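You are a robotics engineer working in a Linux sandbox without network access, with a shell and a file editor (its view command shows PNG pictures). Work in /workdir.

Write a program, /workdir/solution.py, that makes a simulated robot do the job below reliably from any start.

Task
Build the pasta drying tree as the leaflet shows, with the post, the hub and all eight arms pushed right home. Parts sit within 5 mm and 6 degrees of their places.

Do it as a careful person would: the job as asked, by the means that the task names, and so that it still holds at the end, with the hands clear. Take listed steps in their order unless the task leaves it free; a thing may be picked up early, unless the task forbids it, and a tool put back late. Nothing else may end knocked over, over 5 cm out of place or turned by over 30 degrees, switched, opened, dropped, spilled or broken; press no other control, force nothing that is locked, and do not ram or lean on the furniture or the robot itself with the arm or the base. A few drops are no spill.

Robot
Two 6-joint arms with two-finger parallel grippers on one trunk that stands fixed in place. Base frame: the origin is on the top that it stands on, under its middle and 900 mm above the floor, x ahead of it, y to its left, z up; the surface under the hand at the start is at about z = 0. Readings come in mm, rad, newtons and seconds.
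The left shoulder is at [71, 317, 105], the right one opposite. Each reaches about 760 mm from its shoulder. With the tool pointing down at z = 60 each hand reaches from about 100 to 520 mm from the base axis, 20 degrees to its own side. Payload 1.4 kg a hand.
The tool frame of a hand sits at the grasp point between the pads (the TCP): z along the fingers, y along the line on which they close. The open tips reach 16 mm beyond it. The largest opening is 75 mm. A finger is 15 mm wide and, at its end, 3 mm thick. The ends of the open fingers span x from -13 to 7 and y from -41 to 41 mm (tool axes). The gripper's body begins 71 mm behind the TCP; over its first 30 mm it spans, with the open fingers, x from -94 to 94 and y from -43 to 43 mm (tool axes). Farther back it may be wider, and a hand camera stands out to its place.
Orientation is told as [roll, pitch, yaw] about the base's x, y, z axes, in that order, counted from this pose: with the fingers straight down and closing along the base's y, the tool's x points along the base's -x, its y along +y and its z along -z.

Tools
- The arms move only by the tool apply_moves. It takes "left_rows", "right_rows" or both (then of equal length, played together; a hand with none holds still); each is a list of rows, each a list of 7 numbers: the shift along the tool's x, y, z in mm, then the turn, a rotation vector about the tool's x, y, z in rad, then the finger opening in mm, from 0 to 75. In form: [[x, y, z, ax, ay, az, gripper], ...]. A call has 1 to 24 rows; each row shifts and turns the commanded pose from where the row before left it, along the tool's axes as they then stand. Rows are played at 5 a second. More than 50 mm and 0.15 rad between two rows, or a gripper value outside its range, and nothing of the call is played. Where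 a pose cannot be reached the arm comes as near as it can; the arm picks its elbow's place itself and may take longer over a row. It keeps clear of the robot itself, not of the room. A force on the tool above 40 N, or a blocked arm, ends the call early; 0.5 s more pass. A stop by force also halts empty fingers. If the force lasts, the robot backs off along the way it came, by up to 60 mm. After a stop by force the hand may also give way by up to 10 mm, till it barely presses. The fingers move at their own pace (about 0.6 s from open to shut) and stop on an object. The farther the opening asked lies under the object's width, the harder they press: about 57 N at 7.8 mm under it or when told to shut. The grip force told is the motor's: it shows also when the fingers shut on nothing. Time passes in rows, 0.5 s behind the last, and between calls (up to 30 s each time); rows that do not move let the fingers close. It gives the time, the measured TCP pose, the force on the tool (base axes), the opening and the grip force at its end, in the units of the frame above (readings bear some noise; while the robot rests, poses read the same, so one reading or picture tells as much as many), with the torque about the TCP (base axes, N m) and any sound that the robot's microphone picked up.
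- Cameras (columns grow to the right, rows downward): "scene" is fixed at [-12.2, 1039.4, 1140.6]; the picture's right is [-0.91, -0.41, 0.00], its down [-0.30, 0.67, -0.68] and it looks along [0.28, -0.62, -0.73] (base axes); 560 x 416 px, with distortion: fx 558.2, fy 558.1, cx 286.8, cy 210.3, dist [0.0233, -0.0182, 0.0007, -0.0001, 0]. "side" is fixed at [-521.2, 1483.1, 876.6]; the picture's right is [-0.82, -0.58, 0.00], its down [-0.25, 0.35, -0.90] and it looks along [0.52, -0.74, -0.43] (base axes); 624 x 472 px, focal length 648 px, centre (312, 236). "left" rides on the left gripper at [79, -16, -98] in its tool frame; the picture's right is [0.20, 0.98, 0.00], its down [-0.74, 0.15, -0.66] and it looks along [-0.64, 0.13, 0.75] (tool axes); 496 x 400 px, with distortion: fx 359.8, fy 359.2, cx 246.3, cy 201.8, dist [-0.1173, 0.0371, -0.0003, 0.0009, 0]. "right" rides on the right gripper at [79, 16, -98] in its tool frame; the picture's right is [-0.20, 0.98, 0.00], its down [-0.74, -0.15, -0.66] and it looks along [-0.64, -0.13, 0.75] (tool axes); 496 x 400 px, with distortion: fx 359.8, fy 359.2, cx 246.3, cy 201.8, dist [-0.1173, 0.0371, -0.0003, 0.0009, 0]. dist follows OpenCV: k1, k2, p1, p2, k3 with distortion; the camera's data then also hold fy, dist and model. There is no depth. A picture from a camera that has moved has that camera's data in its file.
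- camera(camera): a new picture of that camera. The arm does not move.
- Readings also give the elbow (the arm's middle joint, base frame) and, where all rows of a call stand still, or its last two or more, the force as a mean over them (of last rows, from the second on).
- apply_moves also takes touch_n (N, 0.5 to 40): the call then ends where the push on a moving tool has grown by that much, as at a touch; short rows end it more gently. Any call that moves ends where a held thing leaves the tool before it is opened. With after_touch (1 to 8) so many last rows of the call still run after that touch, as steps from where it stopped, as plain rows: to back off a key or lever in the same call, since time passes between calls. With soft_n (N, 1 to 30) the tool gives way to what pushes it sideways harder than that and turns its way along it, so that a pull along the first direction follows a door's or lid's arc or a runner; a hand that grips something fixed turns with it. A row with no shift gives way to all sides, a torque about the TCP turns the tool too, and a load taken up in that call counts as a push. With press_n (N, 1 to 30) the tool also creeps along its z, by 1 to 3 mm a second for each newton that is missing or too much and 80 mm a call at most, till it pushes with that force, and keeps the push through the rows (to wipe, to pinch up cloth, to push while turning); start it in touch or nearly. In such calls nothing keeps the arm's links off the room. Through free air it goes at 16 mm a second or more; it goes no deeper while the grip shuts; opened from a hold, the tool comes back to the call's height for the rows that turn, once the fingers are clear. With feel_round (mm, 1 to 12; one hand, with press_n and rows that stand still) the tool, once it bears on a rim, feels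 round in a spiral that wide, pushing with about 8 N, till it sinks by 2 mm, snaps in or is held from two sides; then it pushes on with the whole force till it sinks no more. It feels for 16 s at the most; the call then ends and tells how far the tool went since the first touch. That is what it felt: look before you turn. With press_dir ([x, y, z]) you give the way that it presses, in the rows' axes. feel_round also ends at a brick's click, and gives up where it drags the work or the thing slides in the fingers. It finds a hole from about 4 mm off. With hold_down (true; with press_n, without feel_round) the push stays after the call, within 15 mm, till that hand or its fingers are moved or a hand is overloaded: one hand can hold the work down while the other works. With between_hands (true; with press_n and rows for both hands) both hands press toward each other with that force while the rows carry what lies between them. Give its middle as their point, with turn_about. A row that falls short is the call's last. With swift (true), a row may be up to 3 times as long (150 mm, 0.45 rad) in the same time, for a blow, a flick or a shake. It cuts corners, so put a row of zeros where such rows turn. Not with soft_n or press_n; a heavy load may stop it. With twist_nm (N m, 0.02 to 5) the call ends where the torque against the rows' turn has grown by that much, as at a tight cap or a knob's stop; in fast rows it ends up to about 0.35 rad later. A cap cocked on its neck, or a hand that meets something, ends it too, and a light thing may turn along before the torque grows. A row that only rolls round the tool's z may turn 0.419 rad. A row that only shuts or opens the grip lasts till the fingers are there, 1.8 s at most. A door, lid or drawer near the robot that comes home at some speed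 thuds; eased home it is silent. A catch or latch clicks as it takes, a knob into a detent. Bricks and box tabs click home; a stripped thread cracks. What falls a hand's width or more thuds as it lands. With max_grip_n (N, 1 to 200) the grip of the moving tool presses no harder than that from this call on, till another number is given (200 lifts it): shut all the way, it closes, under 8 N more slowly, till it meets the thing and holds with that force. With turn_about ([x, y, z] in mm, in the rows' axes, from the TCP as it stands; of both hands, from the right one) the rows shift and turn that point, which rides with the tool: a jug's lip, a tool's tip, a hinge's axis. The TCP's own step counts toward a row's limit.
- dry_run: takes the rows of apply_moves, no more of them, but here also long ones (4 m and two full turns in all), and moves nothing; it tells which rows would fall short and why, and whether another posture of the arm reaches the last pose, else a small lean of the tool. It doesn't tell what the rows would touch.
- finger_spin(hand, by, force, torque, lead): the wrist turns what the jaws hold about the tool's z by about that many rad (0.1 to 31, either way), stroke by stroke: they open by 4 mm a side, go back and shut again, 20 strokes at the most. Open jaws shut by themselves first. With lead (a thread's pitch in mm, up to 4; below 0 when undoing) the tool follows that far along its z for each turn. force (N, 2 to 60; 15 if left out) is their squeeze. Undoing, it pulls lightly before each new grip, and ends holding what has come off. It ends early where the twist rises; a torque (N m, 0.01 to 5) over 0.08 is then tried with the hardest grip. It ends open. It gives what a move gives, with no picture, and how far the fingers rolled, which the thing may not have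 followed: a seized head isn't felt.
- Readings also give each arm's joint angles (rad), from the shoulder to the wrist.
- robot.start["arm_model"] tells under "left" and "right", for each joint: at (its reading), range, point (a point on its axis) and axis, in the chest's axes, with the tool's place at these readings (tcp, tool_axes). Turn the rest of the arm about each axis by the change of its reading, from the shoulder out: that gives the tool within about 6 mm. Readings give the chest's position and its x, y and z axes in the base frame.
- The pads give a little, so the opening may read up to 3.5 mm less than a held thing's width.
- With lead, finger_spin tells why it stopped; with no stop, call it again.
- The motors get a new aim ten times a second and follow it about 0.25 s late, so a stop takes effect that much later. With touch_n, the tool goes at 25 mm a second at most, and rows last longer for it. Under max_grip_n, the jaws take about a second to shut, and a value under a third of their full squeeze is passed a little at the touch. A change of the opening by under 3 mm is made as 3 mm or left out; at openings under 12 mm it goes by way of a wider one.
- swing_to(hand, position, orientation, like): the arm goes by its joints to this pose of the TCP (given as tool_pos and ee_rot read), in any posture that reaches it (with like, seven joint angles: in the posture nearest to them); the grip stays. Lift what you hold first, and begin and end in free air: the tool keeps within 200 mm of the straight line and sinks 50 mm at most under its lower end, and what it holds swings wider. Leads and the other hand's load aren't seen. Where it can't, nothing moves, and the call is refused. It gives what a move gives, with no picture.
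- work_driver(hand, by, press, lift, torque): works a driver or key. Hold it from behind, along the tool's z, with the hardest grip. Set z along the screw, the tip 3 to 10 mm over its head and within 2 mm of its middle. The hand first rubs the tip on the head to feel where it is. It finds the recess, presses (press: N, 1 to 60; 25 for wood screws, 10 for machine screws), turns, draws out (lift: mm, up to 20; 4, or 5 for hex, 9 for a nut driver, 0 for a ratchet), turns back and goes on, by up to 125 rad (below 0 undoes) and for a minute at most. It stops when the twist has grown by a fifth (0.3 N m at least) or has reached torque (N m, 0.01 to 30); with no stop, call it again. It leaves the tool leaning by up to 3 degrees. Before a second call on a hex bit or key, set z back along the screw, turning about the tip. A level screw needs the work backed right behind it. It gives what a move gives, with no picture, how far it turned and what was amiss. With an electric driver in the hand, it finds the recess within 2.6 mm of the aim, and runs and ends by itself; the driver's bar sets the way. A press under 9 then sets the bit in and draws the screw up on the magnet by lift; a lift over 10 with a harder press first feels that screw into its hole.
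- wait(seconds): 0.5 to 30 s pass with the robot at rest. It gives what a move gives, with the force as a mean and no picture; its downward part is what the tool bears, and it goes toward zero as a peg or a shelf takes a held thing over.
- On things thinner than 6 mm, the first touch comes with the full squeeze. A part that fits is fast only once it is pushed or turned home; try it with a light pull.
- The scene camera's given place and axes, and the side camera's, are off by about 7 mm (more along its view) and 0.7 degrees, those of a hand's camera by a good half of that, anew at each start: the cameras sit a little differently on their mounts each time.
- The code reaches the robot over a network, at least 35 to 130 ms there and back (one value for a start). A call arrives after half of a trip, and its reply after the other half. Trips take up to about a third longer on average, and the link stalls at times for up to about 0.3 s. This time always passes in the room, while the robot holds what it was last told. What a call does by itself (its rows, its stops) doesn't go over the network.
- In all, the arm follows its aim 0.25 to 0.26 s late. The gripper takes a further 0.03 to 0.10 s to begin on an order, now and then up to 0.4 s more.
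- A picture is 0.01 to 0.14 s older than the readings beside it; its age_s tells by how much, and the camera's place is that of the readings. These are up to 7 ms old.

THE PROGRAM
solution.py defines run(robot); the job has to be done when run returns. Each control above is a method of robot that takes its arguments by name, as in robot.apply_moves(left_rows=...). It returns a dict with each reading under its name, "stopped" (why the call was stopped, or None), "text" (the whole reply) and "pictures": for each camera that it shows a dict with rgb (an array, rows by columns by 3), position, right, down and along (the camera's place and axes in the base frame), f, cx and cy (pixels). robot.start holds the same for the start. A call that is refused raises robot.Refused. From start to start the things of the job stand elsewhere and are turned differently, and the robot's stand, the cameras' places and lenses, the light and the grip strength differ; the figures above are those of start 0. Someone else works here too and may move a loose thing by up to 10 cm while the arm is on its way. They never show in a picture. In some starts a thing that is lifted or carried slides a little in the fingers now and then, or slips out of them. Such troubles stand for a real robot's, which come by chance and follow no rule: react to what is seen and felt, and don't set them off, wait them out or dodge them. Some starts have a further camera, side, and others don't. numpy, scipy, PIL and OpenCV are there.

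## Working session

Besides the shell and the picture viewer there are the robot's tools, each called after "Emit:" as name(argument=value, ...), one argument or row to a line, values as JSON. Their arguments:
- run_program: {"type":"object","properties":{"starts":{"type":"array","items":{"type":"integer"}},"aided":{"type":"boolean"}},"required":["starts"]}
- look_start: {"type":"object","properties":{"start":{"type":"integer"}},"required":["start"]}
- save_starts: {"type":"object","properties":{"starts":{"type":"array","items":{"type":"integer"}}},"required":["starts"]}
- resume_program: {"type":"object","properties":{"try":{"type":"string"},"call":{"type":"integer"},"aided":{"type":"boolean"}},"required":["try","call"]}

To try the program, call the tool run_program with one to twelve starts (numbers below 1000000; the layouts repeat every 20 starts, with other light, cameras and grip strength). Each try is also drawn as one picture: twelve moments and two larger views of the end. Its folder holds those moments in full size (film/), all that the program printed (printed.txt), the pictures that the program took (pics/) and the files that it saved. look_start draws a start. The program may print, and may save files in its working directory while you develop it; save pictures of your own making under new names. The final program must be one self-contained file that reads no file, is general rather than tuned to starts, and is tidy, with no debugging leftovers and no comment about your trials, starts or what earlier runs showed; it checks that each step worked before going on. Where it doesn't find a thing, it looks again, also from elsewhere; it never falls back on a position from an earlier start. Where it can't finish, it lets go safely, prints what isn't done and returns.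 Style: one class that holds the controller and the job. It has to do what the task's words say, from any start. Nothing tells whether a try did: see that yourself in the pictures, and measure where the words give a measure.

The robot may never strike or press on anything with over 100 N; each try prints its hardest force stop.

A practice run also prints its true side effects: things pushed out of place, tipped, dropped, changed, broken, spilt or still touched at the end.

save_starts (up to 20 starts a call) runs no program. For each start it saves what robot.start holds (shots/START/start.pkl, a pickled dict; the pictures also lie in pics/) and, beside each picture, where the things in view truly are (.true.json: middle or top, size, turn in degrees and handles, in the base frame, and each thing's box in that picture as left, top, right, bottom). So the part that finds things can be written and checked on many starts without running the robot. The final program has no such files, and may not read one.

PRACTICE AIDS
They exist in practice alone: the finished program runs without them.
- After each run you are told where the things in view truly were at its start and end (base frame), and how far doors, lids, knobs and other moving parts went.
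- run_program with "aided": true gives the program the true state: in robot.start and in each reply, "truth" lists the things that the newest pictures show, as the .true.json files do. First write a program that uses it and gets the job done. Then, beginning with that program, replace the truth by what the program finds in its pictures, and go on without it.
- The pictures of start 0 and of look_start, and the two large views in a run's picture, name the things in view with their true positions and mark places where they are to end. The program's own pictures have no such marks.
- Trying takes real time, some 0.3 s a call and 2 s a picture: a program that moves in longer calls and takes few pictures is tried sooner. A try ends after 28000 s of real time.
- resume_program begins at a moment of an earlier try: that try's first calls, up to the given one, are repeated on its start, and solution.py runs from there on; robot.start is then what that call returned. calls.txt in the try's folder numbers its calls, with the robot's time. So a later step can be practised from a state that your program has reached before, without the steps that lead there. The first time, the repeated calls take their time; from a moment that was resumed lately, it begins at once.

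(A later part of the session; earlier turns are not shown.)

Emit:
run_program(
  starts=[200,201,202,203,204,205,206,207,208,209,210,211],
)

```text
start 200: the program ran to its end; ended at 1386 s after 801 calls; force stops 0; side effects: none; picture: runs/043_start200/film.png
truly, at the start (base frame, mm): drying tree post middle [360.0, 70.0, 20.0], turned -90.0 degrees; drying tree hub middle [440.0, 365.0, 38.0], turned -90.0 degrees; drying arm middle [420.0, 444.0, 24.0], turned -90.0 degrees; drying arm middle [420.0, 488.0, 24.0], turned -90.0 degrees; drying arm middle [420.0, 532.0, 24.0], turned -90.0 degrees; drying arm middle [420.0, 576.0, 24.0], turned -90.0 degrees; drying arm middle [420.0, -6.0, 24.0], turned -90.0 degrees; drying arm middle [420.0, -50.0, 24.0], turned -90.0 degrees; drying arm middle [420.0, -94.0, 24.0], turned -90.0 degrees; drying arm middle [420.0, -138.0, 24.0], turned -90.0 degrees; pasta dough piece middle [320.0, -360.0, 8.0], turned 100.0 degrees; salad spinner lid middle [658.0, -220.0, 143.0], turned to -0.0 degrees (shut 0.0, open 100.0); spinner basket middle [660.0, -220.0, 57.0], turned to 0.0 degrees (shut 0.0, open 360.0); salad spinner middle [669.0, -220.0, 70.0], turned -90.0 degrees; bean cup middle [289.0, 799.0, 35.0], turned 120.0 degrees; salad spinner crank middle [707.0, -220.0, 184.0], turned to 0.0 degrees (shut 0.0, open 360.0)
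truly, at the end (base frame, mm): drying tree post middle [366.0, 195.0, 144.0], turned 172.0 degrees; drying tree hub middle [366.0, 196.0, 284.0], turned -98.0 degrees; drying arm middle [301.0, 276.0, 277.0], turned -148.0 degrees; drying arm middle [382.0, 298.0, 277.0], turned 15.0 degrees; drying arm middle [264.0, 208.0, 277.0], turned -89.0 degrees; drying arm middle [448.0, 258.0, 278.0], turned -56.0 degrees; drying arm middle [349.0, 94.0, 277.0], turned -7.0 degrees; drying arm middle [468.0, 183.0, 277.0], turned 107.0 degrees; drying arm middle [427.0, 113.0, 277.0], turned 40.0 degrees; drying arm middle [286.0, 131.0, 277.0], turned -58.0 degrees; pasta dough piece middle [320.0, -360.0, 8.0], turned 100.0 degrees; bean cup middle [289.0, 799.0, 35.0], turned 120.0 degrees
truly, parts that move: salad spinner lid turns from 0 (shut) to 100 (open) degrees: -0 at the start, -0 to -0 on the way, -0 at the end; spinner basket turns from 0 (shut) to 360 (open) degrees: 0 at the start, 0 to 0 on the way, 0 at the end; salad spinner crank turns from 0 (shut) to 360 (open) degrees: 0 at the start, 0 to 0 on the way, 0 at the end; mill hopper turns from 0 (shut) to 90 (open) degrees: 0 at the start, 0 to 0 on the way, 0 at the end
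Setback: no hand can get at the rod to push it home.

start 201: the program ran to its end; ended at 1260 s after 726 calls; force stops 0; side effects: none; picture: runs/043_start201/film.png
truly, at the start (base frame, mm): drying tree post middle [360.0, 20.0, 20.0], turned -90.0 degrees; drying tree hub middle [485.0, 276.0, 38.0], turned 10.0 degrees; drying arm middle [420.0, 394.0, 24.0], turned -90.0 degrees; drying arm middle [420.0, 438.0, 24.0], turned -90.0 degrees; drying arm middle [420.0, 482.0, 24.0], turned -90.0 degrees; drying arm middle [420.0, 526.0, 24.0], turned -90.0 degrees; drying arm middle [420.0, -56.0, 24.0], turned -90.0 degrees; drying arm middle [420.0, -100.0, 24.0], turned -90.0 degrees; drying arm middle [420.0, -144.0, 24.0], turned -90.0 degrees; drying arm middle [420.0, -188.0, 24.0], turned -90.0 degrees; green pastry board middle [365.0, 170.0, 12.0], turned -90.0 degrees; drying tree foot middle [325.0, 170.0, 21.0], turned -90.0 degrees; pasta dough piece middle [320.0, -410.0, 8.0], turned 100.0 degrees; drying tree leaflet middle [640.0, 250.0, 133.0], turned -90.0 degrees; salad spinner lid middle [658.0, -270.0, 143.0], turned to -0.0 degrees (shut 0.0, open 100.0); spinner basket middle [660.0, -270.0, 57.0], turned to 0.0 degrees (shut 0.0, open 360.0)
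truly, at the end (base frame, mm): drying tree post middle [361.0, 169.0, 144.0], turned -2.0 degrees; drying tree hub middle [361.0, 168.0, 284.0], turned -2.0 degrees; drying arm middle [364.0, 271.0, 277.0], turned 22.0 degrees; drying arm middle [287.0, 241.0, 277.0], turned -141.0 degrees; drying arm middle [464.0, 168.0, 277.0], turned -97.0 degrees; drying arm middle [434.0, 242.0, 277.0], turned -47.0 degrees; drying arm middle [258.0, 172.0, 277.0], turned -89.0 degrees; drying arm middle [359.0, 65.0, 277.0], turned 7.0 degrees; drying arm middle [287.0, 96.0, 277.0], turned -53.0 degrees; drying arm middle [431.0, 93.0, 277.0], turned 46.0 degrees; pasta dough piece middle [320.0, -410.0, 8.0], turned 100.0 degrees; bean cup middle [289.0, 749.0, 35.0], turned 120.0 degrees
truly, parts that move: salad spinner lid turns from 0 (shut) to 100 (open) degrees: -0 at the start, -0 to -0 on the way, -0 at the end; spinner basket turns from 0 (shut) to 360 (open) degrees: 0 at the start, 0 to 0 on the way, 0 at the end; salad spinner crank turns from 0 (shut) to 360 (open) degrees: 0 at the start, 0 to 0 on the way, 0 at the end

start 202: the program ran to its end; ended at 1268 s after 707 calls; force stops 0; side effects: none; picture: runs/043_start202/film.png
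truly, at the start (base frame, mm): drying tree post middle [360.0, 70.0, 20.0], turned -90.0 degrees; drying tree hub middle [440.0, 365.0, 38.0], turned -90.0 degrees; drying arm middle [420.0, 444.0, 24.0], turned -90.0 degrees; drying arm middle [420.0, 488.0, 24.0], turned -90.0 degrees; drying arm middle [420.0, 532.0, 24.0], turned -90.0 degrees; drying arm middle [420.0, 576.0, 24.0], turned -90.0 degrees; drying arm middle [420.0, -6.0, 24.0], turned -90.0 degrees; drying arm middle [420.0, -50.0, 24.0], turned -90.0 degrees; drying arm middle [420.0, -94.0, 24.0], turned -90.0 degrees; drying arm middle [420.0, -138.0, 24.0], turned -90.0 degrees; pasta dough piece middle [320.0, -360.0, 8.0], turned 100.0 degrees; salad spinner lid middle [658.0, -220.0, 143.0], turned to -0.0 degrees (shut 0.0, open 100.0); spinner basket middle [660.0, -220.0, 57.0], turned to 0.0 degrees (shut 0.0, open 360.0); salad spinner middle [669.0, -220.0, 70.0], turned -90.0 degrees; bean cup middle [289.0, 799.0, 35.0], turned 120.0 degrees; salad spinner crank middle [707.0, -220.0, 184.0], turned to 0.0 degrees (shut 0.0, open 360.0)
truly, at the end (base frame, mm): drying tree post middle [367.0, 207.0, 144.0], turned 81.0 degrees; drying tree hub middle [367.0, 207.0, 284.0], turned -99.0 degrees; drying arm middle [384.0, 309.0, 277.0], turned 14.0 degrees; drying arm middle [266.0, 226.0, 277.0], turned -94.0 degrees; drying arm middle [303.0, 289.0, 277.0], turned -149.0 degrees; drying arm middle [451.0, 268.0, 278.0], turned -56.0 degrees; drying arm middle [352.0, 105.0, 277.0], turned -5.0 degrees; drying arm middle [469.0, 192.0, 277.0], turned -122.0 degrees; drying arm middle [285.0, 145.0, 277.0], turned -60.0 degrees; drying arm middle [427.0, 124.0, 277.0], turned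 39.0 degrees; pasta dough piece middle [320.0, -360.0, 8.0], turned 100.0 degrees; bean cup middle [289.0, 799.0, 35.0], turned 120.0 degrees
truly, parts that move: salad spinner lid turns from 0 (shut) to 100 (open) degrees: -0 at the start, -0 to -0 on the way, -0 at the end; spinner basket turns from 0 (shut) to 360 (open) degrees: 0 at the start, 0 to 0 on the way, 0 at the end; salad spinner crank turns from 0 (shut) to 360 (open) degrees: 0 at the start, 0 to 0 on the way, 0 at the end

start 203: the program ran to its end; ended at 1584 s after 850 calls; force stops 0; side effects: none; picture: runs/043_start203/film.png
truly, at the start (base frame, mm): drying tree post middle [360.0, 120.0, 20.0], turned -90.0 degrees; drying tree hub middle [387.0, 424.0, 38.0], turned -157.0 degrees; drying arm middle [420.0, 494.0, 24.0], turned -90.0 degrees; drying arm middle [420.0, 538.0, 24.0], turned -90.0 degrees; drying arm middle [420.0, 582.0, 24.0], turned -90.0 degrees; drying arm middle [420.0, 626.0, 24.0], turned -90.0 degrees; drying arm middle [420.0, 44.0, 24.0], turned -90.0 degrees; drying arm middle [420.0, 0.0, 24.0], turned -90.0 degrees; drying arm middle [420.0, -44.0, 24.0], turned -90.0 degrees; drying arm middle [420.0, -88.0, 24.0], turned -90.0 degrees; pasta dough piece middle [320.0, -310.0, 8.0], turned 100.0 degrees; salad spinner lid middle [658.0, -170.0, 143.0], turned to -0.0 degrees (shut 0.0, open 100.0); spinner basket middle [660.0, -170.0, 57.0], turned to 0.0 degrees (shut 0.0, open 360.0); salad spinner middle [669.0, -170.0, 70.0], turned -90.0 degrees; salad spinner crank middle [707.0, -170.0, 184.0], turned to 0.0 degrees (shut 0.0, open 360.0); bean cup middle [289.0, 849.0, 35.0], turned 120.0 degrees
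truly, at the end (base frame, mm): drying tree post middle [381.0, 205.0, 144.0], turned 172.0 degrees; drying tree hub middle [381.0, 205.0, 284.0], turned 172.0 degrees; drying arm middle [462.0, 269.0, 277.0], turned -55.0 degrees; drying arm middle [296.0, 146.0, 277.0], turned -53.0 degrees; drying arm middle [399.0, 306.0, 277.0], turned 14.0 degrees; drying arm middle [319.0, 287.0, 278.0], turned -149.0 degrees; drying arm middle [279.0, 218.0, 277.0], turned -96.0 degrees; drying arm middle [364.0, 103.0, 277.0], turned -6.0 degrees; drying arm middle [483.0, 189.0, 277.0], turned -123.0 degrees; drying arm middle [444.0, 123.0, 277.0], turned 41.0 degrees; pasta dough piece middle [320.0, -310.0, 8.0], turned 100.0 degrees; bean cup middle [289.0, 849.0, 35.0], turned 120.0 degrees; green pastry board middle [365.0, 270.0, 12.0], turned -90.0 degrees
truly, parts that move: salad spinner lid turns from 0 (shut) to 100 (open) degrees: -0 at the start, -0 to -0 on the way, -0 at the end; spinner basket turns from 0 (shut) to 360 (open) degrees: 0 at the start, 0 to 0 on the way, 0 at the end; salad spinner crank turns from 0 (shut) to 360 (open) degrees: 0 at the start, 0 to 0 on the way, 0 at the end

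start 204: the program ran to its end; ended at 1403 s after 792 calls; force stops 0; side effects: none; picture: runs/043_start204/film.png
truly, at the start (base frame, mm): drying tree post middle [360.0, 70.0, 20.0], turned -90.0 degrees; drying tree hub middle [468.0, 355.0, 38.0], turned 105.0 degrees; drying arm middle [420.0, 444.0, 24.0], turned -90.0 degrees; drying arm middle [420.0, 488.0, 24.0], turned -90.0 degrees; drying arm middle [420.0, 532.0, 24.0], turned -90.0 degrees; drying arm middle [420.0, 576.0, 24.0], turned -90.0 degrees; drying arm middle [420.0, -6.0, 24.0], turned -90.0 degrees; drying arm middle [420.0, -50.0, 24.0], turned -90.0 degrees; drying arm middle [420.0, -94.0, 24.0], turned -90.0 degrees; drying arm middle [420.0, -138.0, 24.0], turned -90.0 degrees; pasta dough piece middle [320.0, -360.0, 8.0], turned 100.0 degrees; bean cup middle [289.0, 799.0, 35.0], turned 120.0 degrees; salad spinner lid middle [658.0, -220.0, 143.0], turned to -0.0 degrees (shut 0.0, open 100.0); spinner basket middle [660.0, -220.0, 57.0], turned to 0.0 degrees (shut 0.0, open 360.0); salad spinner middle [669.0, -220.0, 70.0], turned -90.0 degrees; salad spinner crank middle [707.0, -220.0, 184.0], turned to 0.0 degrees (shut 0.0, open 360.0)
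truly, at the end (base frame, mm): drying tree post middle [374.0, 175.0, 144.0], turned -11.0 degrees; drying tree hub middle [374.0, 175.0, 284.0], turned 79.0 degrees; drying arm middle [458.0, 235.0, 277.0], turned -57.0 degrees; drying arm middle [396.0, 277.0, 277.0], turned 10.0 degrees; drying arm middle [315.0, 260.0, 278.0], turned -151.0 degrees; drying arm middle [273.0, 198.0, 277.0], turned -96.0 degrees; drying arm middle [353.0, 74.0, 277.0], turned -9.0 degrees; drying arm middle [475.0, 157.0, 277.0], turned 104.0 degrees; drying arm middle [289.0, 116.0, 277.0], turned -62.0 degrees; drying arm middle [432.0, 90.0, 277.0], turned 38.0 degrees; pasta dough piece middle [320.0, -360.0, 8.0], turned 100.0 degrees; bean cup middle [289.0, 799.0, 35.0], turned 120.0 degrees; green pastry board middle [365.0, 220.0, 12.0], turned -90.0 degrees
truly, parts that move: salad spinner lid turns from 0 (shut) to 100 (open) degrees: -0 at the start, -0 to -0 on the way, -0 at the end; spinner basket turns from 0 (shut) to 360 (open) degrees: 0 at the start, 0 to 0 on the way, 0 at the end; salad spinner crank turns from 0 (shut) to 360 (open) degrees: 0 at the start, 0 to 0 on the way, 0 at the end
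Setback: the move was stopped: stopped in row 7 (left hand): the held thing left the tool; the commanded pose is now the measured one.

start 205: the program ran to its end; ended at 1406 s after 793 calls; force stops 0; side effects: none; picture: runs/043_start205/film.png
truly, at the start (base frame, mm): drying tree post middle [360.0, 70.0, 20.0], turned -90.0 degrees; drying tree hub middle [473.0, 323.0, 38.0], turned 41.0 degrees; drying arm middle [420.0, 444.0, 24.0], turned -90.0 degrees; drying arm middle [420.0, 488.0, 24.0], turned -90.0 degrees; drying arm middle [420.0, 532.0, 24.0], turned -90.0 degrees; drying arm middle [420.0, 576.0, 24.0], turned -90.0 degrees; drying arm middle [420.0, -6.0, 24.0], turned -90.0 degrees; drying arm middle [420.0, -50.0, 24.0], turned -90.0 degrees; drying arm middle [420.0, -94.0, 24.0], turned -90.0 degrees; drying arm middle [420.0, -138.0, 24.0], turned -90.0 degrees; pasta dough piece middle [320.0, -360.0, 8.0], turned 100.0 degrees; bean cup middle [289.0, 799.0, 35.0], turned 120.0 degrees; salad spinner lid middle [658.0, -220.0, 143.0], turned to -0.0 degrees (shut 0.0, open 100.0); spinner basket middle [660.0, -220.0, 57.0], turned to 0.0 degrees (shut 0.0, open 360.0); salad spinner middle [669.0, -220.0, 70.0], turned -90.0 degrees; salad spinner crank middle [707.0, -220.0, 184.0], turned to 0.0 degrees (shut 0.0, open 360.0)
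truly, at the end (base frame, mm): drying tree post middle [386.0, 193.0, 144.0], turned -98.0 degrees; drying tree hub middle [387.0, 193.0, 284.0], turned 82.0 degrees; drying arm middle [467.0, 257.0, 277.0], turned -54.0 degrees; drying arm middle [322.0, 273.0, 277.0], turned -148.0 degrees; drying arm middle [285.0, 207.0, 277.0], turned -99.0 degrees; drying arm middle [403.0, 294.0, 277.0], turned 14.0 degrees; drying arm middle [374.0, 90.0, 277.0], turned -3.0 degrees; drying arm middle [489.0, 182.0, 277.0], turned 108.0 degrees; drying arm middle [306.0, 128.0, 277.0], turned -58.0 degrees; drying arm middle [449.0, 110.0, 277.0], turned 41.0 degrees; pasta dough piece middle [320.0, -360.0, 8.0], turned 100.0 degrees; bean cup middle [289.0, 799.0, 35.0], turned 120.0 degrees; green pastry board middle [365.0, 220.0, 12.0], turned -90.0 degrees
truly, parts that move: salad spinner lid turns from 0 (shut) to 100 (open) degrees: -0 at the start, -0 to -0 on the way, -0 at the end; spinner basket turns from 0 (shut) to 360 (open) degrees: 0 at the start, 0 to 0 on the way, 0 at the end; salad spinner crank turns from 0 (shut) to 360 (open) degrees: 0 at the start, 0 to 0 on the way, 0 at the end

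start 206: the program ran to its end; ended at 1319 s after 763 calls; force stops 0; side effects: none; picture: runs/043_start206/film.png
truly, at the start (base frame, mm): drying tree post middle [360.0, 20.0, 20.0], turned -90.0 degrees; drying tree hub middle [440.0, 315.0, 38.0], turned -90.0 degrees; drying arm middle [420.0, 394.0, 24.0], turned -90.0 degrees; drying arm middle [420.0, 438.0, 24.0], turned -90.0 degrees; drying arm middle [420.0, 482.0, 24.0], turned -90.0 degrees; drying arm middle [420.0, 526.0, 24.0], turned -90.0 degrees; drying arm middle [420.0, -56.0, 24.0], turned -90.0 degrees; drying arm middle [420.0, -100.0, 24.0], turned -90.0 degrees; drying arm middle [420.0, -144.0, 24.0], turned -90.0 degrees; drying arm middle [420.0, -188.0, 24.0], turned -90.0 degrees; green pastry board middle [365.0, 170.0, 12.0], turned -90.0 degrees; drying tree foot middle [325.0, 170.0, 21.0], turned -90.0 degrees; pasta dough piece middle [320.0, -410.0, 8.0], turned 100.0 degrees; drying tree leaflet middle [640.0, 250.0, 133.0], turned -90.0 degrees; salad spinner lid middle [658.0, -270.0, 143.0], turned to -0.0 degrees (shut 0.0, open 100.0); spinner basket middle [660.0, -270.0, 57.0], turned to 0.0 degrees (shut 0.0, open 360.0)
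truly, at the end (base frame, mm): drying tree post middle [372.0, 149.0, 144.0], turned -9.0 degrees; drying tree hub middle [372.0, 149.0, 284.0], turned -98.0 degrees; drying arm middle [453.0, 214.0, 277.0], turned -54.0 degrees; drying arm middle [270.0, 163.0, 277.0], turned -94.0 degrees; drying arm middle [390.0, 251.0, 277.0], turned 14.0 degrees; drying arm middle [309.0, 231.0, 278.0], turned -148.0 degrees; drying arm middle [360.0, 47.0, 277.0], turned -3.0 degrees; drying arm middle [475.0, 137.0, 277.0], turned 107.0 degrees; drying arm middle [292.0, 85.0, 277.0], turned -58.0 degrees; drying arm middle [433.0, 66.0, 277.0], turned 39.0 degrees; pasta dough piece middle [320.0, -410.0, 8.0], turned 100.0 degrees; bean cup middle [289.0, 749.0, 35.0], turned 120.0 degrees
truly, parts that move: salad spinner lid turns from 0 (shut) to 100 (open) degrees: -0 at the start, -0 to -0 on the way, -0 at the end; spinner basket turns from 0 (shut) to 360 (open) degrees: 0 at the start, 0 to 0 on the way, 0 at the end; salad spinner crank turns from 0 (shut) to 360 (open) degrees: 0 at the start, 0 to 0 on the way, 0 at the end

start 207: the program ran to its end; ended at 1290 s after 769 calls; force stops 0; side effects: none; picture: runs/043_start207/film.png
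truly, at the start (base frame, mm): drying tree post middle [360.0, 70.0, 20.0], turned -90.0 degrees; drying tree hub middle [474.0, 349.0, 38.0], turned -21.0 degrees; drying arm middle [420.0, 444.0, 24.0], turned -90.0 degrees; drying arm middle [420.0, 488.0, 24.0], turned -90.0 degrees; drying arm middle [420.0, 532.0, 24.0], turned -90.0 degrees; drying arm middle [420.0, 576.0, 24.0], turned -90.0 degrees; drying arm middle [420.0, -6.0, 24.0], turned -90.0 degrees; drying arm middle [420.0, -50.0, 24.0], turned -90.0 degrees; drying arm middle [420.0, -94.0, 24.0], turned -90.0 degrees; drying arm middle [420.0, -138.0, 24.0], turned -90.0 degrees; pasta dough piece middle [320.0, -360.0, 8.0], turned 100.0 degrees; salad spinner lid middle [658.0, -220.0, 143.0], turned to -0.0 degrees (shut 0.0, open 100.0); spinner basket middle [660.0, -220.0, 57.0], turned to 0.0 degrees (shut 0.0, open 360.0); salad spinner middle [669.0, -220.0, 70.0], turned -90.0 degrees; bean cup middle [289.0, 799.0, 35.0], turned 120.0 degrees; salad spinner crank middle [707.0, -220.0, 184.0], turned to 0.0 degrees (shut 0.0, open 360.0)
truly, at the end (base frame, mm): drying tree post middle [383.0, 195.0, 144.0], turned -100.0 degrees; drying tree hub middle [383.0, 195.0, 284.0], turned -10.0 degrees; drying arm middle [403.0, 296.0, 277.0], turned 12.0 degrees; drying arm middle [321.0, 277.0, 277.0], turned -149.0 degrees; drying arm middle [467.0, 256.0, 278.0], turned -56.0 degrees; drying arm middle [281.0, 211.0, 277.0], turned -96.0 degrees; drying arm middle [366.0, 93.0, 277.0], turned -6.0 degrees; drying arm middle [484.0, 175.0, 277.0], turned -125.0 degrees; drying arm middle [301.0, 133.0, 277.0], turned -59.0 degrees; drying arm middle [443.0, 111.0, 277.0],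 turned 39.0 degrees; pasta dough piece middle [320.0, -360.0, 8.0], turned 100.0 degrees; green pastry board middle [365.0, 220.0, 12.0], turned -90.0 degrees
truly, parts that move: salad spinner lid turns from 0 (shut) to 100 (open) degrees: -0 at the start, -0 to -0 on the way, -0 at the end; spinner basket turns from 0 (shut) to 360 (open) degrees: 0 at the start, 0 to 0 on the way, 0 at the end; salad spinner crank turns from 0 (shut) to 360 (open) degrees: 0 at the start, 0 to 0 on the way, 0 at the end

start 208: the program ran to its end; ended at 1584 s after 906 calls; force stops 0; side effects: none; picture: runs/043_start208/film.png
truly, at the start (base frame, mm): drying tree post middle [310.0, 120.0, 20.0], turned -90.0 degrees; drying tree hub middle [404.0, 416.0, 38.0], turned 28.0 degrees; drying arm middle [370.0, 494.0, 24.0], turned -90.0 degrees; drying arm middle [370.0, 538.0, 24.0], turned -90.0 degrees; drying arm middle [370.0, 582.0, 24.0], turned -90.0 degrees; drying arm middle [370.0, 626.0, 24.0], turned -90.0 degrees; drying arm middle [370.0, 44.0, 24.0], turned -90.0 degrees; drying arm middle [370.0, 0.0, 24.0], turned -90.0 degrees; drying arm middle [370.0, -44.0, 24.0], turned -90.0 degrees; drying arm middle [370.0, -88.0, 24.0], turned -90.0 degrees; pasta dough piece middle [270.0, -310.0, 8.0], turned 100.0 degrees; salad spinner lid middle [608.0, -170.0, 143.0], turned to -0.0 degrees (shut 0.0, open 100.0); spinner basket middle [610.0, -170.0, 57.0], turned to 0.0 degrees (shut 0.0, open 360.0); salad spinner middle [619.0, -170.0, 70.0], turned -90.0 degrees; salad spinner crank middle [657.0, -170.0, 184.0], turned to 0.0 degrees (shut 0.0, open 360.0); bean cup middle [239.0, 849.0, 35.0], turned 120.0 degrees
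truly, at the end (base frame, mm): drying tree post middle [382.0, 195.0, 144.0], turned 164.0 degrees; drying tree hub middle [383.0, 195.0, 284.0], turned -16.0 degrees; drying arm middle [283.0, 225.0, 277.0], turned -108.0 degrees; drying arm middle [330.0, 285.0, 277.0], turned -156.0 degrees; drying arm middle [290.0, 149.0, 277.0], turned -61.0 degrees; drying arm middle [473.0, 245.0, 278.0], turned -64.0 degrees; drying arm middle [415.0, 293.0, 277.0], turned 5.0 degrees; drying arm middle [355.0, 96.0, 277.0], turned -12.0 degrees; drying arm middle [481.0, 166.0, 277.0], turned 80.0 degrees; drying arm middle [431.0, 104.0, 277.0], turned 31.0 degrees; pasta dough piece middle [270.0, -310.0, 8.0], turned 100.0 degrees; bean cup middle [239.0, 849.0, 35.0], turned 120.0 degrees; green pastry board middle [315.0, 270.0, 12.0], turned -90.0 degrees
truly, parts that move: salad spinner lid turns from 0 (shut) to 100 (open) degrees: -0 at the start, -0 to -0 on the way, -0 at the end; spinner basket turns from 0 (shut) to 360 (open) degrees: 0 at the start, 0 to 0 on the way, 0 at the end; salad spinner crank turns from 0 (shut) to 360 (open) degrees: 0 at the start, 0 to 0 on the way, 0 at the end; west bench drawer slides from 0 (shut) to 330 (open) mm: 0 at the start, 0 to 0 on the way, 0 at the end; middle bench drawer slides from 0 (shut) to 330 (open) mm: 0 at the start, 0 to 0 on the way, 0 at the end

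start 209: the program ran to its end; ended at 1547 s after 876 calls; force stops 0; side effects: none; picture: runs/043_start209/film.png
truly, at the start (base frame, mm): drying tree post middle [310.0, 120.0, 20.0], turned -90.0 degrees; drying tree hub middle [390.0, 415.0, 38.0], turned -90.0 degrees; drying arm middle [370.0, 494.0, 24.0], turned -90.0 degrees; drying arm middle [370.0, 538.0, 24.0], turned -90.0 degrees; drying arm middle [370.0, 582.0, 24.0], turned -90.0 degrees; drying arm middle [370.0, 626.0, 24.0], turned -90.0 degrees; drying arm middle [370.0, 44.0, 24.0], turned -90.0 degrees; drying arm middle [370.0, 0.0, 24.0], turned -90.0 degrees; drying arm middle [370.0, -44.0, 24.0], turned -90.0 degrees; drying arm middle [370.0, -88.0, 24.0], turned -90.0 degrees; pasta dough piece middle [270.0, -310.0, 8.0], turned 100.0 degrees; salad spinner lid middle [608.0, -170.0, 143.0], turned to -0.0 degrees (shut 0.0, open 100.0); spinner basket middle [610.0, -170.0, 57.0], turned to 0.0 degrees (shut 0.0, open 360.0); salad spinner middle [619.0, -170.0, 70.0], turned -90.0 degrees; salad spinner crank middle [657.0, -170.0, 184.0], turned to 0.0 degrees (shut 0.0, open 360.0); drying tree foot middle [275.0, 270.0, 21.0], turned -90.0 degrees
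truly, at the end (base frame, mm): drying tree post middle [365.0, 195.0, 144.0], turned 171.0 degrees; drying tree hub middle [365.0, 195.0, 284.0], turned -100.0 degrees; drying arm middle [280.0, 137.0, 277.0], turned -53.0 degrees; drying arm middle [468.0, 180.0, 277.0], turned -105.0 degrees; drying arm middle [384.0, 296.0, 277.0], turned 13.0 degrees; drying arm middle [449.0, 256.0, 278.0], turned -56.0 degrees; drying arm middle [264.0, 212.0, 277.0], turned -98.0 degrees; drying arm middle [346.0, 94.0, 277.0], turned -8.0 degrees; drying arm middle [303.0, 277.0, 277.0], turned -150.0 degrees; drying arm middle [426.0, 111.0, 277.0], turned 39.0 degrees; pasta dough piece middle [270.0, -310.0, 8.0], turned 100.0 degrees; green pastry board middle [315.0, 270.0, 12.0], turned -90.0 degrees; bean cup middle [239.0, 849.0, 35.0], turned 120.0 degrees; drying tree foot middle [365.0, 195.0, 21.0], turned -99.0 degrees
truly, parts that move: salad spinner lid turns from 0 (shut) to 100 (open) degrees: -0 at the start, -0 to -0 on the way, -0 at the end; spinner basket turns from 0 (shut) to 360 (open) degrees: 0 at the start, 0 to 0 on the way, 0 at the end; salad spinner crank turns from 0 (shut) to 360 (open) degrees: 0 at the start, 0 to 0 on the way, 0 at the end
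Setback: the post has been moved.
Setback: the post has been moved.

start 210: the program ran to its end; ended at 1286 s after 738 calls; force stops 0; side effects: none; picture: runs/043_start210/film.png
truly, at the start (base frame, mm): drying tree post middle [360.0, 20.0, 20.0], turned -90.0 degrees; drying tree hub middle [464.0, 318.0, 38.0], turned -102.0 degrees; drying arm middle [420.0, 394.0, 24.0], turned -90.0 degrees; drying arm middle [420.0, 438.0, 24.0], turned -90.0 degrees; drying arm middle [420.0, 482.0, 24.0], turned -90.0 degrees; drying arm middle [420.0, 526.0, 24.0], turned -90.0 degrees; drying arm middle [420.0, -56.0, 24.0], turned -90.0 degrees; drying arm middle [420.0, -100.0, 24.0], turned -90.0 degrees; drying arm middle [420.0, -144.0, 24.0], turned -90.0 degrees; drying arm middle [420.0, -188.0, 24.0], turned -90.0 degrees; green pastry board middle [365.0, 170.0, 12.0], turned -90.0 degrees; drying tree foot middle [325.0, 170.0, 21.0], turned -90.0 degrees; pasta dough piece middle [320.0, -410.0, 8.0], turned 100.0 degrees; drying tree leaflet middle [640.0, 250.0, 133.0], turned -90.0 degrees; salad spinner lid middle [658.0, -270.0, 143.0], turned to -0.0 degrees (shut 0.0, open 100.0); spinner basket middle [660.0, -270.0, 57.0], turned to 0.0 degrees (shut 0.0, open 360.0)
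truly, at the end (base frame, mm): drying tree post middle [361.0, 158.0, 144.0], turned -8.0 degrees; drying tree hub middle [361.0, 158.0, 284.0], turned -98.0 degrees; drying arm middle [297.0, 239.0, 277.0], turned -148.0 degrees; drying arm middle [259.0, 170.0, 277.0], turned -93.0 degrees; drying arm middle [378.0, 260.0, 277.0], turned 14.0 degrees; drying arm middle [443.0, 221.0, 278.0], turned -55.0 degrees; drying arm middle [347.0, 56.0, 277.0], turned -5.0 degrees; drying arm middle [463.0, 145.0, 277.0], turned 106.0 degrees; drying arm middle [425.0, 77.0, 277.0], turned 42.0 degrees; drying arm middle [279.0, 96.0, 277.0], turned -56.0 degrees; pasta dough piece middle [320.0, -410.0, 8.0], turned 100.0 degrees; bean cup middle [289.0, 749.0, 35.0], turned 120.0 degrees
truly, parts that move: salad spinner lid turns from 0 (shut) to 100 (open) degrees: -0 at the start, -0 to -0 on the way, -0 at the end; spinner basket turns from 0 (shut) to 360 (open) degrees: 0 at the start, 0 to 0 on the way, 0 at the end; salad spinner crank turns from 0 (shut) to 360 (open) degrees: 0 at the start, 0 to 0 on the way, 0 at the end

start 211: the program ran to its end; ended at 1356 s after 790 calls; force stops 0; side effects: none; picture: runs/043_start211/film.png
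truly, at the start (base frame, mm): drying tree post middle [360.0, 70.0, 20.0], turned -90.0 degrees; drying tree hub middle [428.0, 371.0, 38.0], turned -80.0 degrees; drying arm middle [420.0, 444.0, 24.0], turned -90.0 degrees; drying arm middle [420.0, 488.0, 24.0], turned -90.0 degrees; drying arm middle [420.0, 532.0, 24.0], turned -90.0 degrees; drying arm middle [420.0, 576.0, 24.0], turned -90.0 degrees; drying arm middle [420.0, -6.0, 24.0], turned -90.0 degrees; drying arm middle [420.0, -50.0, 24.0], turned -90.0 degrees; drying arm middle [420.0, -94.0, 24.0], turned -90.0 degrees; drying arm middle [420.0, -138.0, 24.0], turned -90.0 degrees; pasta dough piece middle [320.0, -360.0, 8.0], turned 100.0 degrees; salad spinner lid middle [658.0, -220.0, 143.0], turned to -0.0 degrees (shut 0.0, open 100.0); spinner basket middle [660.0, -220.0, 57.0], turned to 0.0 degrees (shut 0.0, open 360.0); salad spinner middle [669.0, -220.0, 70.0], turned -90.0 degrees; bean cup middle [289.0, 799.0, 35.0], turned 120.0 degrees; salad spinner crank middle [707.0, -220.0, 184.0], turned to 0.0 degrees (shut 0.0, open 360.0)
truly, at the end (base frame, mm): drying tree post middle [374.0, 196.0, 144.0], turned 170.0 degrees; drying tree hub middle [374.0, 196.0, 284.0], turned -100.0 degrees; drying arm middle [395.0, 297.0, 277.0], turned 12.0 degrees; drying arm middle [312.0, 278.0, 277.0], turned -150.0 degrees; drying arm middle [458.0, 256.0, 278.0], turned -57.0 degrees; drying arm middle [273.0, 217.0, 277.0], turned -99.0 degrees; drying arm middle [356.0, 94.0, 277.0], turned -7.0 degrees; drying arm middle [475.0, 175.0, 277.0], turned -126.0 degrees; drying arm middle [291.0, 134.0, 277.0], turned -60.0 degrees; drying arm middle [434.0, 112.0, 277.0],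 turned 39.0 degrees; pasta dough piece middle [320.0, -360.0, 8.0], turned 100.0 degrees
truly, parts that move: salad spinner lid turns from 0 (shut) to 100 (open) degrees: -0 at the start, -0 to -0 on the way, -0 at the end; spinner basket turns from 0 (shut) to 360 (open) degrees: 0 at the start, 0 to 0 on the way, 0 at the end; salad spinner crank turns from 0 (shut) to 360 (open) degrees: 0 at the start, 0 to 0 on the way, 0 at the end
Setback: the foot has been moved.
```

```bash
cd /workdir; ls runs/043_start208; cat > tmp/ends.py <<'E'
import numpy as np
D={200:([366,195,144],[366,196,284],-98,[[301,276,277],[382,298,277],[264,208,277],[448,258,278],[349,94,277],[468,183,277],[427,113,277],[286,131,277]]),
201:([361,169,144],[361,168,284],-2,[[364,271,277],[287,241,277],[464,168,277],[434,242,277],[258,172,277],[359,65,277],[287,96,277],[431,93,277]]),
202:([367,207,144],[367,207,284],-99,[[384,309,277],[266,226,277],[303,289,277],[451,268,278],[352,105,277],[469,192,277],[285,145,277],[427,124,277]]),
203:([381,205,144],[381,205,284],172,[[462,269,277],[296,146,277],[399,306,277],[319,287,278],[279,218,277],[364,103,277],[483,189,277],[444,123,277]]),
204:([374,175,144],[374,175,284],79,[[458,235,277],[396,277,277],[315,260,278],[273,198,277],[353,74,277],[475,157,277],[289,116,277],[432,90,277]]),
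205:([386,193,144],[387,193,284],82,[[467,257,277],[322,273,277],[285,207,277],[403,294,277],[374,90,277],[489,182,277],[306,128,277],[449,110,277]]),
206:([372,149,144],[372,149,284],-98,[[453,214,277],[270,163,277],[390,251,277],[309,231,278],[360,47,277],[475,137,277],[292,85,277],[433,66,277]]),
207:([383,195,144],[383,195,284],-10,[[403,296,277],[321,277,277],[467,256,278],[281,211,277],[366,93,277],[484,175,277],[301,133,277],[443,111,277]]),
208:([382,195,144],[383,195,284],-16,[[283,225,277],[330,285,277],[290,149,277],[473,245,278],[415,293,277],[355,96,277],[481,166,277],[431,104,277]]),
209:([365,195,144],[365,195,284],-100,[[280,137,277],[468,180,277],[384,296,277],[449,256,278],[264,212,277],[346,94,277],[303,277,277],[426,111,277]]),
210:([361,158,144],[361,158,284],-98,[[297,239,277],[259,170,277],[378,260,277],[443,221,278],[347,56,277],[463,145,277],[425,77,277],[279,96,277]]),
211:([374,196,144],[374,196,284],-100,[[395,297,277],[312,278,277],[458,256,278],[273,217,277],[356,94,277],[475,175,277],[291,134,277],[434,112,277]])}
for n,(p,h,y,R) in D.items():
    d=np.array(R)-h; r=np.hypot(d[:,0],d[:,1]); az=(np.degrees(np.arctan2(d[:,1],d[:,0]))-y+22.5)%45-22.5
    nom=np.array([40+63*np.sin(np.radians(82)),18.4+63*np.cos(np.radians(82))-30])
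    off=np.sqrt((r-nom[0])**2+(np.radians(az)*r)**2+(d[:,2]-nom[1])**2)
    print(n,'r %.1f-%.1f'%(r.min(),r.max()),'az off %.1f'%abs(az).max(),'middle off max %.1f'%off.max(),nom.round(1))
E
python tmp/ends.py
```

```text
calls.txt
film
film.png
pics
printed.txt
solution.py
200 r 102.7-103.4 az off 2.1 middle off max 5.7 [102.4  -2.8]
201 r 102.6-103.9 az off 2.4 middle off max 6.2 [102.4  -2.8]
202 r 102.4-104.0 az off 2.0 middle off max 5.7 [102.4  -2.8]
203 r 102.6-103.5 az off 2.2 middle off max 5.9 [102.4  -2.8]
204 r 102.6-104.3 az off 1.8 middle off max 5.5 [102.4  -2.8]
205 r 102.3-103.9 az off 2.1 middle off max 5.7 [102.4  -2.8]
206 r 102.4-103.9 az off 2.0 middle off max 5.7 [102.4  -2.8]
207 r 102.8-103.8 az off 2.1 middle off max 5.6 [102.4  -2.8]
208 r 102.2-104.4 az off 2.7 middle off max 6.5 [102.4  -2.8]
209 r 102.4-104.1 az off 2.1 middle off max 5.6 [102.4  -2.8]
210 r 102.7-103.4 az off 1.5 middle off max 5.0 [102.4  -2.8]
211 r 102.8-103.6 az off 2.1 middle off max 5.6 [102.4  -2.8]
```

View /workdir/runs/043_start208/film.png

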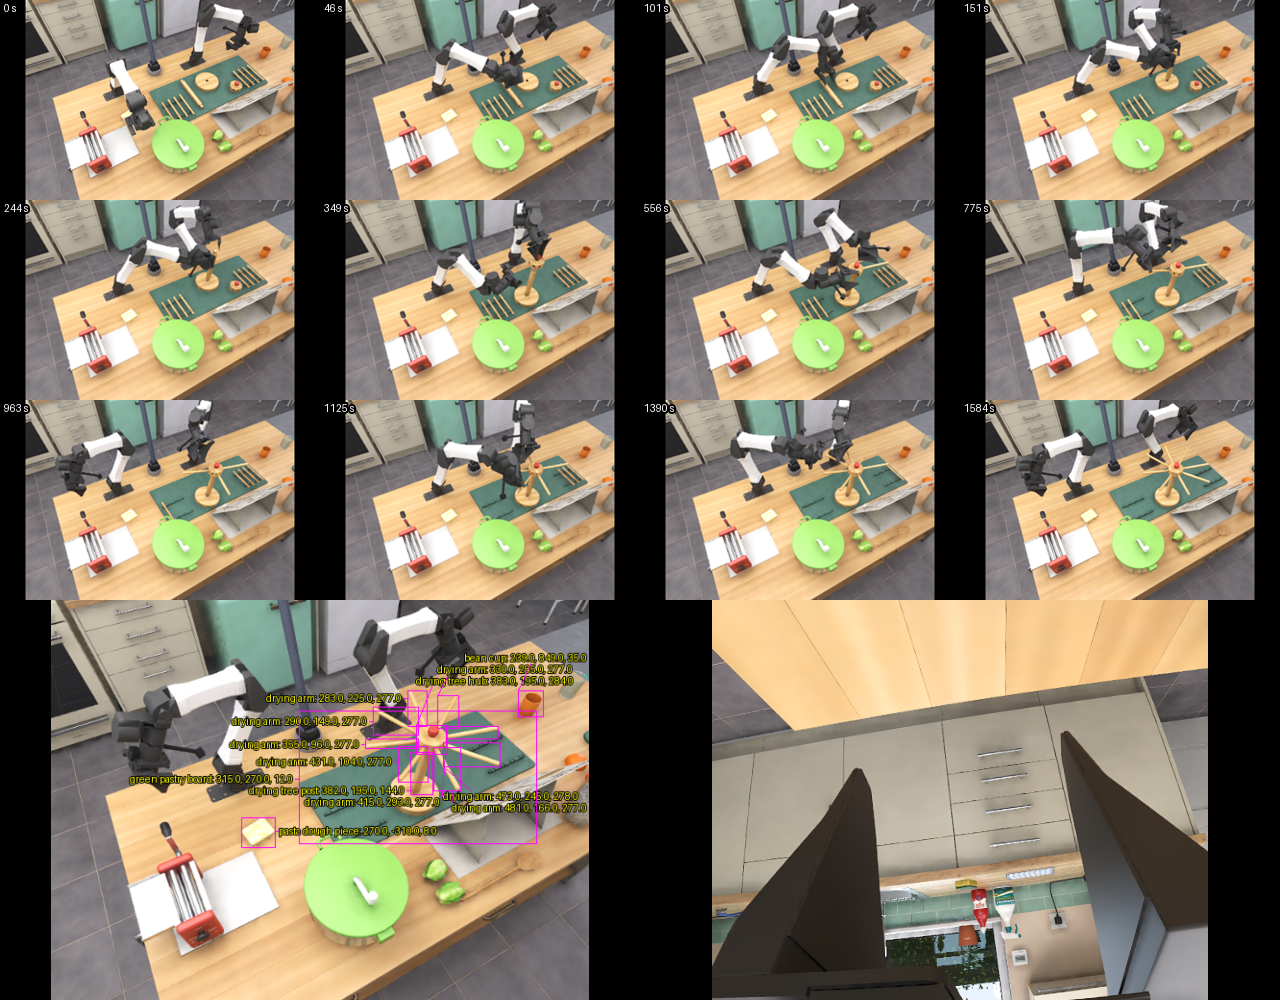

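```bash
cd /workdir; ls; cat tmp/ends.py; cmp solution.py dev/final_v3.py && echo same; ls runs | tail -30
```

```text
dev
pics
runs
shots
solution.py
src
src_old1
src_old2
src_old3
src_old4
src_old5
src_old6
start0
tmp
import numpy as np
D={200:([366,195,144],[366,196,284],-98,[[301,276,277],[382,298,277],[264,208,277],[448,258,278],[349,94,277],[468,183,277],[427,113,277],[286,131,277]]),
201:([361,169,144],[361,168,284],-2,[[364,271,277],[287,241,277],[464,168,277],[434,242,277],[258,172,277],[359,65,277],[287,96,277],[431,93,277]]),
202:([367,207,144],[367,207,284],-99,[[384,309,277],[266,226,277],[303,289,277],[451,268,278],[352,105,277],[469,192,277],[285,145,277],[427,124,277]]),
203:([381,205,144],[381,205,284],172,[[462,269,277],[296,146,277],[399,306,277],[319,287,278],[279,218,277],[364,103,277],[483,189,277],[444,123,277]]),
204:([374,175,144],[374,175,284],79,[[458,235,277],[396,277,277],[315,260,278],[273,198,277],[353,74,277],[475,157,277],[289,116,277],[432,90,277]]),
205:([386,193,144],[387,193,284],82,[[467,257,277],[322,273,277],[285,207,277],[403,294,277],[374,90,277],[489,182,277],[306,128,277],[449,110,277]]),
206:([372,149,144],[372,149,284],-98,[[453,214,277],[270,163,277],[390,251,277],[309,231,278],[360,47,277],[475,137,277],[292,85,277],[433,66,277]]),
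207:([383,195,144],[383,195,284],-10,[[403,296,277],[321,277,277],[467,256,278],[281,211,277],[366,93,277],[484,175,277],[301,133,277],[443,111,277]]),
208:([382,195,144],[383,195,284],-16,[[283,225,277],[330,285,277],[290,149,277],[473,245,278],[415,293,277],[355,96,277],[481,166,277],[431,104,277]]),
209:([365,195,144],[365,195,284],-100,[[280,137,277],[468,180,277],[384,296,277],[449,256,278],[264,212,277],[346,94,277],[303,277,277],[426,111,277]]),
210:([361,158,144],[361,158,284],-98,[[297,239,277],[259,170,277],[378,260,277],[443,221,278],[347,56,277],[463,145,277],[425,77,277],[279,96,277]]),
211:([374,196,144],[374,196,284],-100,[[395,297,277],[312,278,277],[458,256,278],[273,217,277],[356,94,277],[475,175,277],[291,134,277],[434,112,277]])}
for n,(p,h,y,R) in D.items():
    d=np.array(R)-h; r=np.hypot(d[:,0],d[:,1]); az=(np.degrees(np.arctan2(d[:,1],d[:,0]))-y+22.5)%45-22.5
    nom=np.array([40+63*np.sin(np.radians(82)),18.4+63*np.cos(np.radians(82))-30])
    off=np.sqrt((r-nom[0])**2+(np.radians(az)*r)**2+(d[:,2]-nom[1])**2)
    print(n,'r %.1f-%.1f'%(r.min(),r.max()),'az off %.1f'%abs(az).max(),'middle off max %.1f'%off.max(),nom.round(1))
same
041_start102
041_start103
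041_start105
041_start107
041_start110
041_start111
041_start113
041_start114
041_start115
041_start116
042_start102
042_start103
042_start105
042_start107
042_start110
042_start111
042_start113
042_start114
043_start200
043_start201
043_start202
043_start203
043_start204
043_start205
043_start206
043_start207
043_start208
043_start209
043_start210
043_start211
```

```bash
cd /workdir; python tmp/ends.py 2>&1 | head -150; ls runs/043_start208; cat runs/043_start208/printed.txt | head -50
```

```text
200 r 102.7-103.4 az off 2.1 middle off max 5.7 [102.4  -2.8]
201 r 102.6-103.9 az off 2.4 middle off max 6.2 [102.4  -2.8]
202 r 102.4-104.0 az off 2.0 middle off max 5.7 [102.4  -2.8]
203 r 102.6-103.5 az off 2.2 middle off max 5.9 [102.4  -2.8]
204 r 102.6-104.3 az off 1.8 middle off max 5.5 [102.4  -2.8]
205 r 102.3-103.9 az off 2.1 middle off max 5.7 [102.4  -2.8]
206 r 102.4-103.9 az off 2.0 middle off max 5.7 [102.4  -2.8]
207 r 102.8-103.8 az off 2.1 middle off max 5.6 [102.4  -2.8]
208 r 102.2-104.4 az off 2.7 middle off max 6.5 [102.4  -2.8]
209 r 102.4-104.1 az off 2.1 middle off max 5.6 [102.4  -2.8]
210 r 102.7-103.4 az off 1.5 middle off max 5.0 [102.4  -2.8]
211 r 102.8-103.6 az off 2.1 middle off max 5.6 [102.4  -2.8]
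calls.txt
film
film.png
pics
printed.txt
solution.py
```

```bash
cd /workdir; ls shots | head -30; ls shots/0 shots/0/pics; cat shots/0/pics/000_scene.true.json | head -c 5000; echo; ls pics | head; ls start0/pics
```

```text
0
1
10
100
101
102
103
104
105
106
107
108
109
11
110
111
112
113
114
115
116
117
118
119
12
120
121
122
123
124
shots/0:
pics
start.pkl

shots/0/pics:
000_left.json
000_left.png
000_left.true.json
000_right.json
000_right.png
000_right.true.json
000_scene.json
000_scene.png
000_scene.true.json
000_side.json
000_side.png
000_side.true.json
{"time_s": 0.0, "things": [{"name": "drying tree post", "centre": [360.0, 70.0, 20.0], "size": [24.0, 24.0, 260.0], "yaw": -90.0, "tilt": 90, "foot_top_z": [8.0, 32.0], "box": [258, 196, 345, 230]}, {"name": "drying tree hub", "centre": [440.0, 365.0, 38.0], "size": [78.0, 78.0, 60.0], "yaw": -90.0, "tilt": 0, "foot_top_z": [8.0, 68.0], "box": [208, 267, 242, 301]}, {"name": "drying arm", "centre": [420.0, 444.0, 24.0], "size": [12.0, 12.0, 170.0], "yaw": -90.0, "tilt": 90, "foot_top_z": [17.0, 31.0], "box": [184, 298, 240, 324]}, {"name": "drying arm", "centre": [420.0, 488.0, 24.0], "size": [12.0, 12.0, 170.0], "yaw": -90.0, "tilt": 90, "foot_top_z": [17.0, 31.0], "box": [174, 313, 240, 344]}, {"name": "drying arm", "centre": [420.0, 532.0, 24.0], "size": [12.0, 12.0, 170.0], "yaw": -90.0, "tilt": 90, "foot_top_z": [17.0, 31.0], "box": [164, 328, 233, 360]}, {"name": "drying arm", "centre": [420.0, 576.0, 24.0], "size": [12.0, 12.0, 170.0], "yaw": -90.0, "tilt": 90, "foot_top_z": [17.0, 31.0], "box": [153, 345, 223, 378]}, {"name": "drying arm", "centre": [420.0, -6.0, 24.0], "size": [12.0, 12.0, 170.0], "yaw": -90.0, "tilt": 90, "foot_top_z": [17.0, 31.0], "box": [265, 178, 322, 198]}, {"name": "drying arm",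 "centre": [420.0, -50.0, 24.0], "size": [12.0, 12.0, 170.0], "yaw": -90.0, "tilt": 90, "foot_top_z": [17.0, 31.0], "box": [271, 168, 327, 188]}, {"name": "drying arm", "centre": [420.0, -94.0, 24.0], "size": [12.0, 12.0, 170.0], "yaw": -90.0, "tilt": 90, "foot_top_z": [17.0, 31.0], "box": [278, 159, 333, 179]}, {"name": "drying arm", "centre": [420.0, -138.0, 24.0], "size": [12.0, 12.0, 170.0], "yaw": -90.0, "tilt": 90, "foot_top_z": [17.0, 31.0], "box": [284, 150, 338, 169]}, {"name": "pasta dough piece", "centre": [320.0, -360.0, 8.0], "size": [85.0, 70.0, 16.0], "yaw": 100.0, "tilt": 0, "foot_top_z": [0.0, 16.0], "box": [353, 118, 378, 140]}, {"name": "salad spinner lid", "centre": [658.0, -220.0, 143.0], "handles": [[506.0, -220.0, 143.0]], "moves": "turns", "axis": [0.0, 1.0, 0.0], "pivot": [798.0, -220.0, 142.0], "now": -0.0, "shut_open": [0.0, 100.0], "box": [205, 66, 300, 119]}, {"name": "spinner basket", "centre": [660.0, -220.0, 57.0], "moves": "turns", "axis": [0.0, 0.0, 1.0], "pivot": [660.0, -220.0, 20.0], "now": 0.0, "shut_open": [0.0, 360.0], "box": [214, 109, 284, 140]}, {"name": "salad spinner", "centre": [669.0, -220.0, 70.0], "size": [256.0, 273.0, 140.0], "yaw": -90.0, "tilt": 0, "foot_top_z": [0.0, 140.0], "box": [204, 79, 290, 149]}, {"name": "bean cup", "centre": [289.0, 799.0, 35.0], "size": [109.0, 64.0, 70.0], "yaw": 120.0, "tilt": 0, "foot_top_z": [0.0, 70.0]}, {"name": "salad spinner crank", "centre": [707.0, -220.0, 184.0], "handles": [[725.0, -220.0, 197.0]], "moves": "turns", "axis": [0.0, 0.0, -1.0], "pivot": [660.0, -220.0, 149.0], "now": 0.0, "shut_open": [0.0, 360.0], "box": [224, 64, 251, 92]}]}
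000_left.json
000_left.png
000_right.json
000_right.png
000_scene.json
000_scene.png
000_side.json
000_side.png
```

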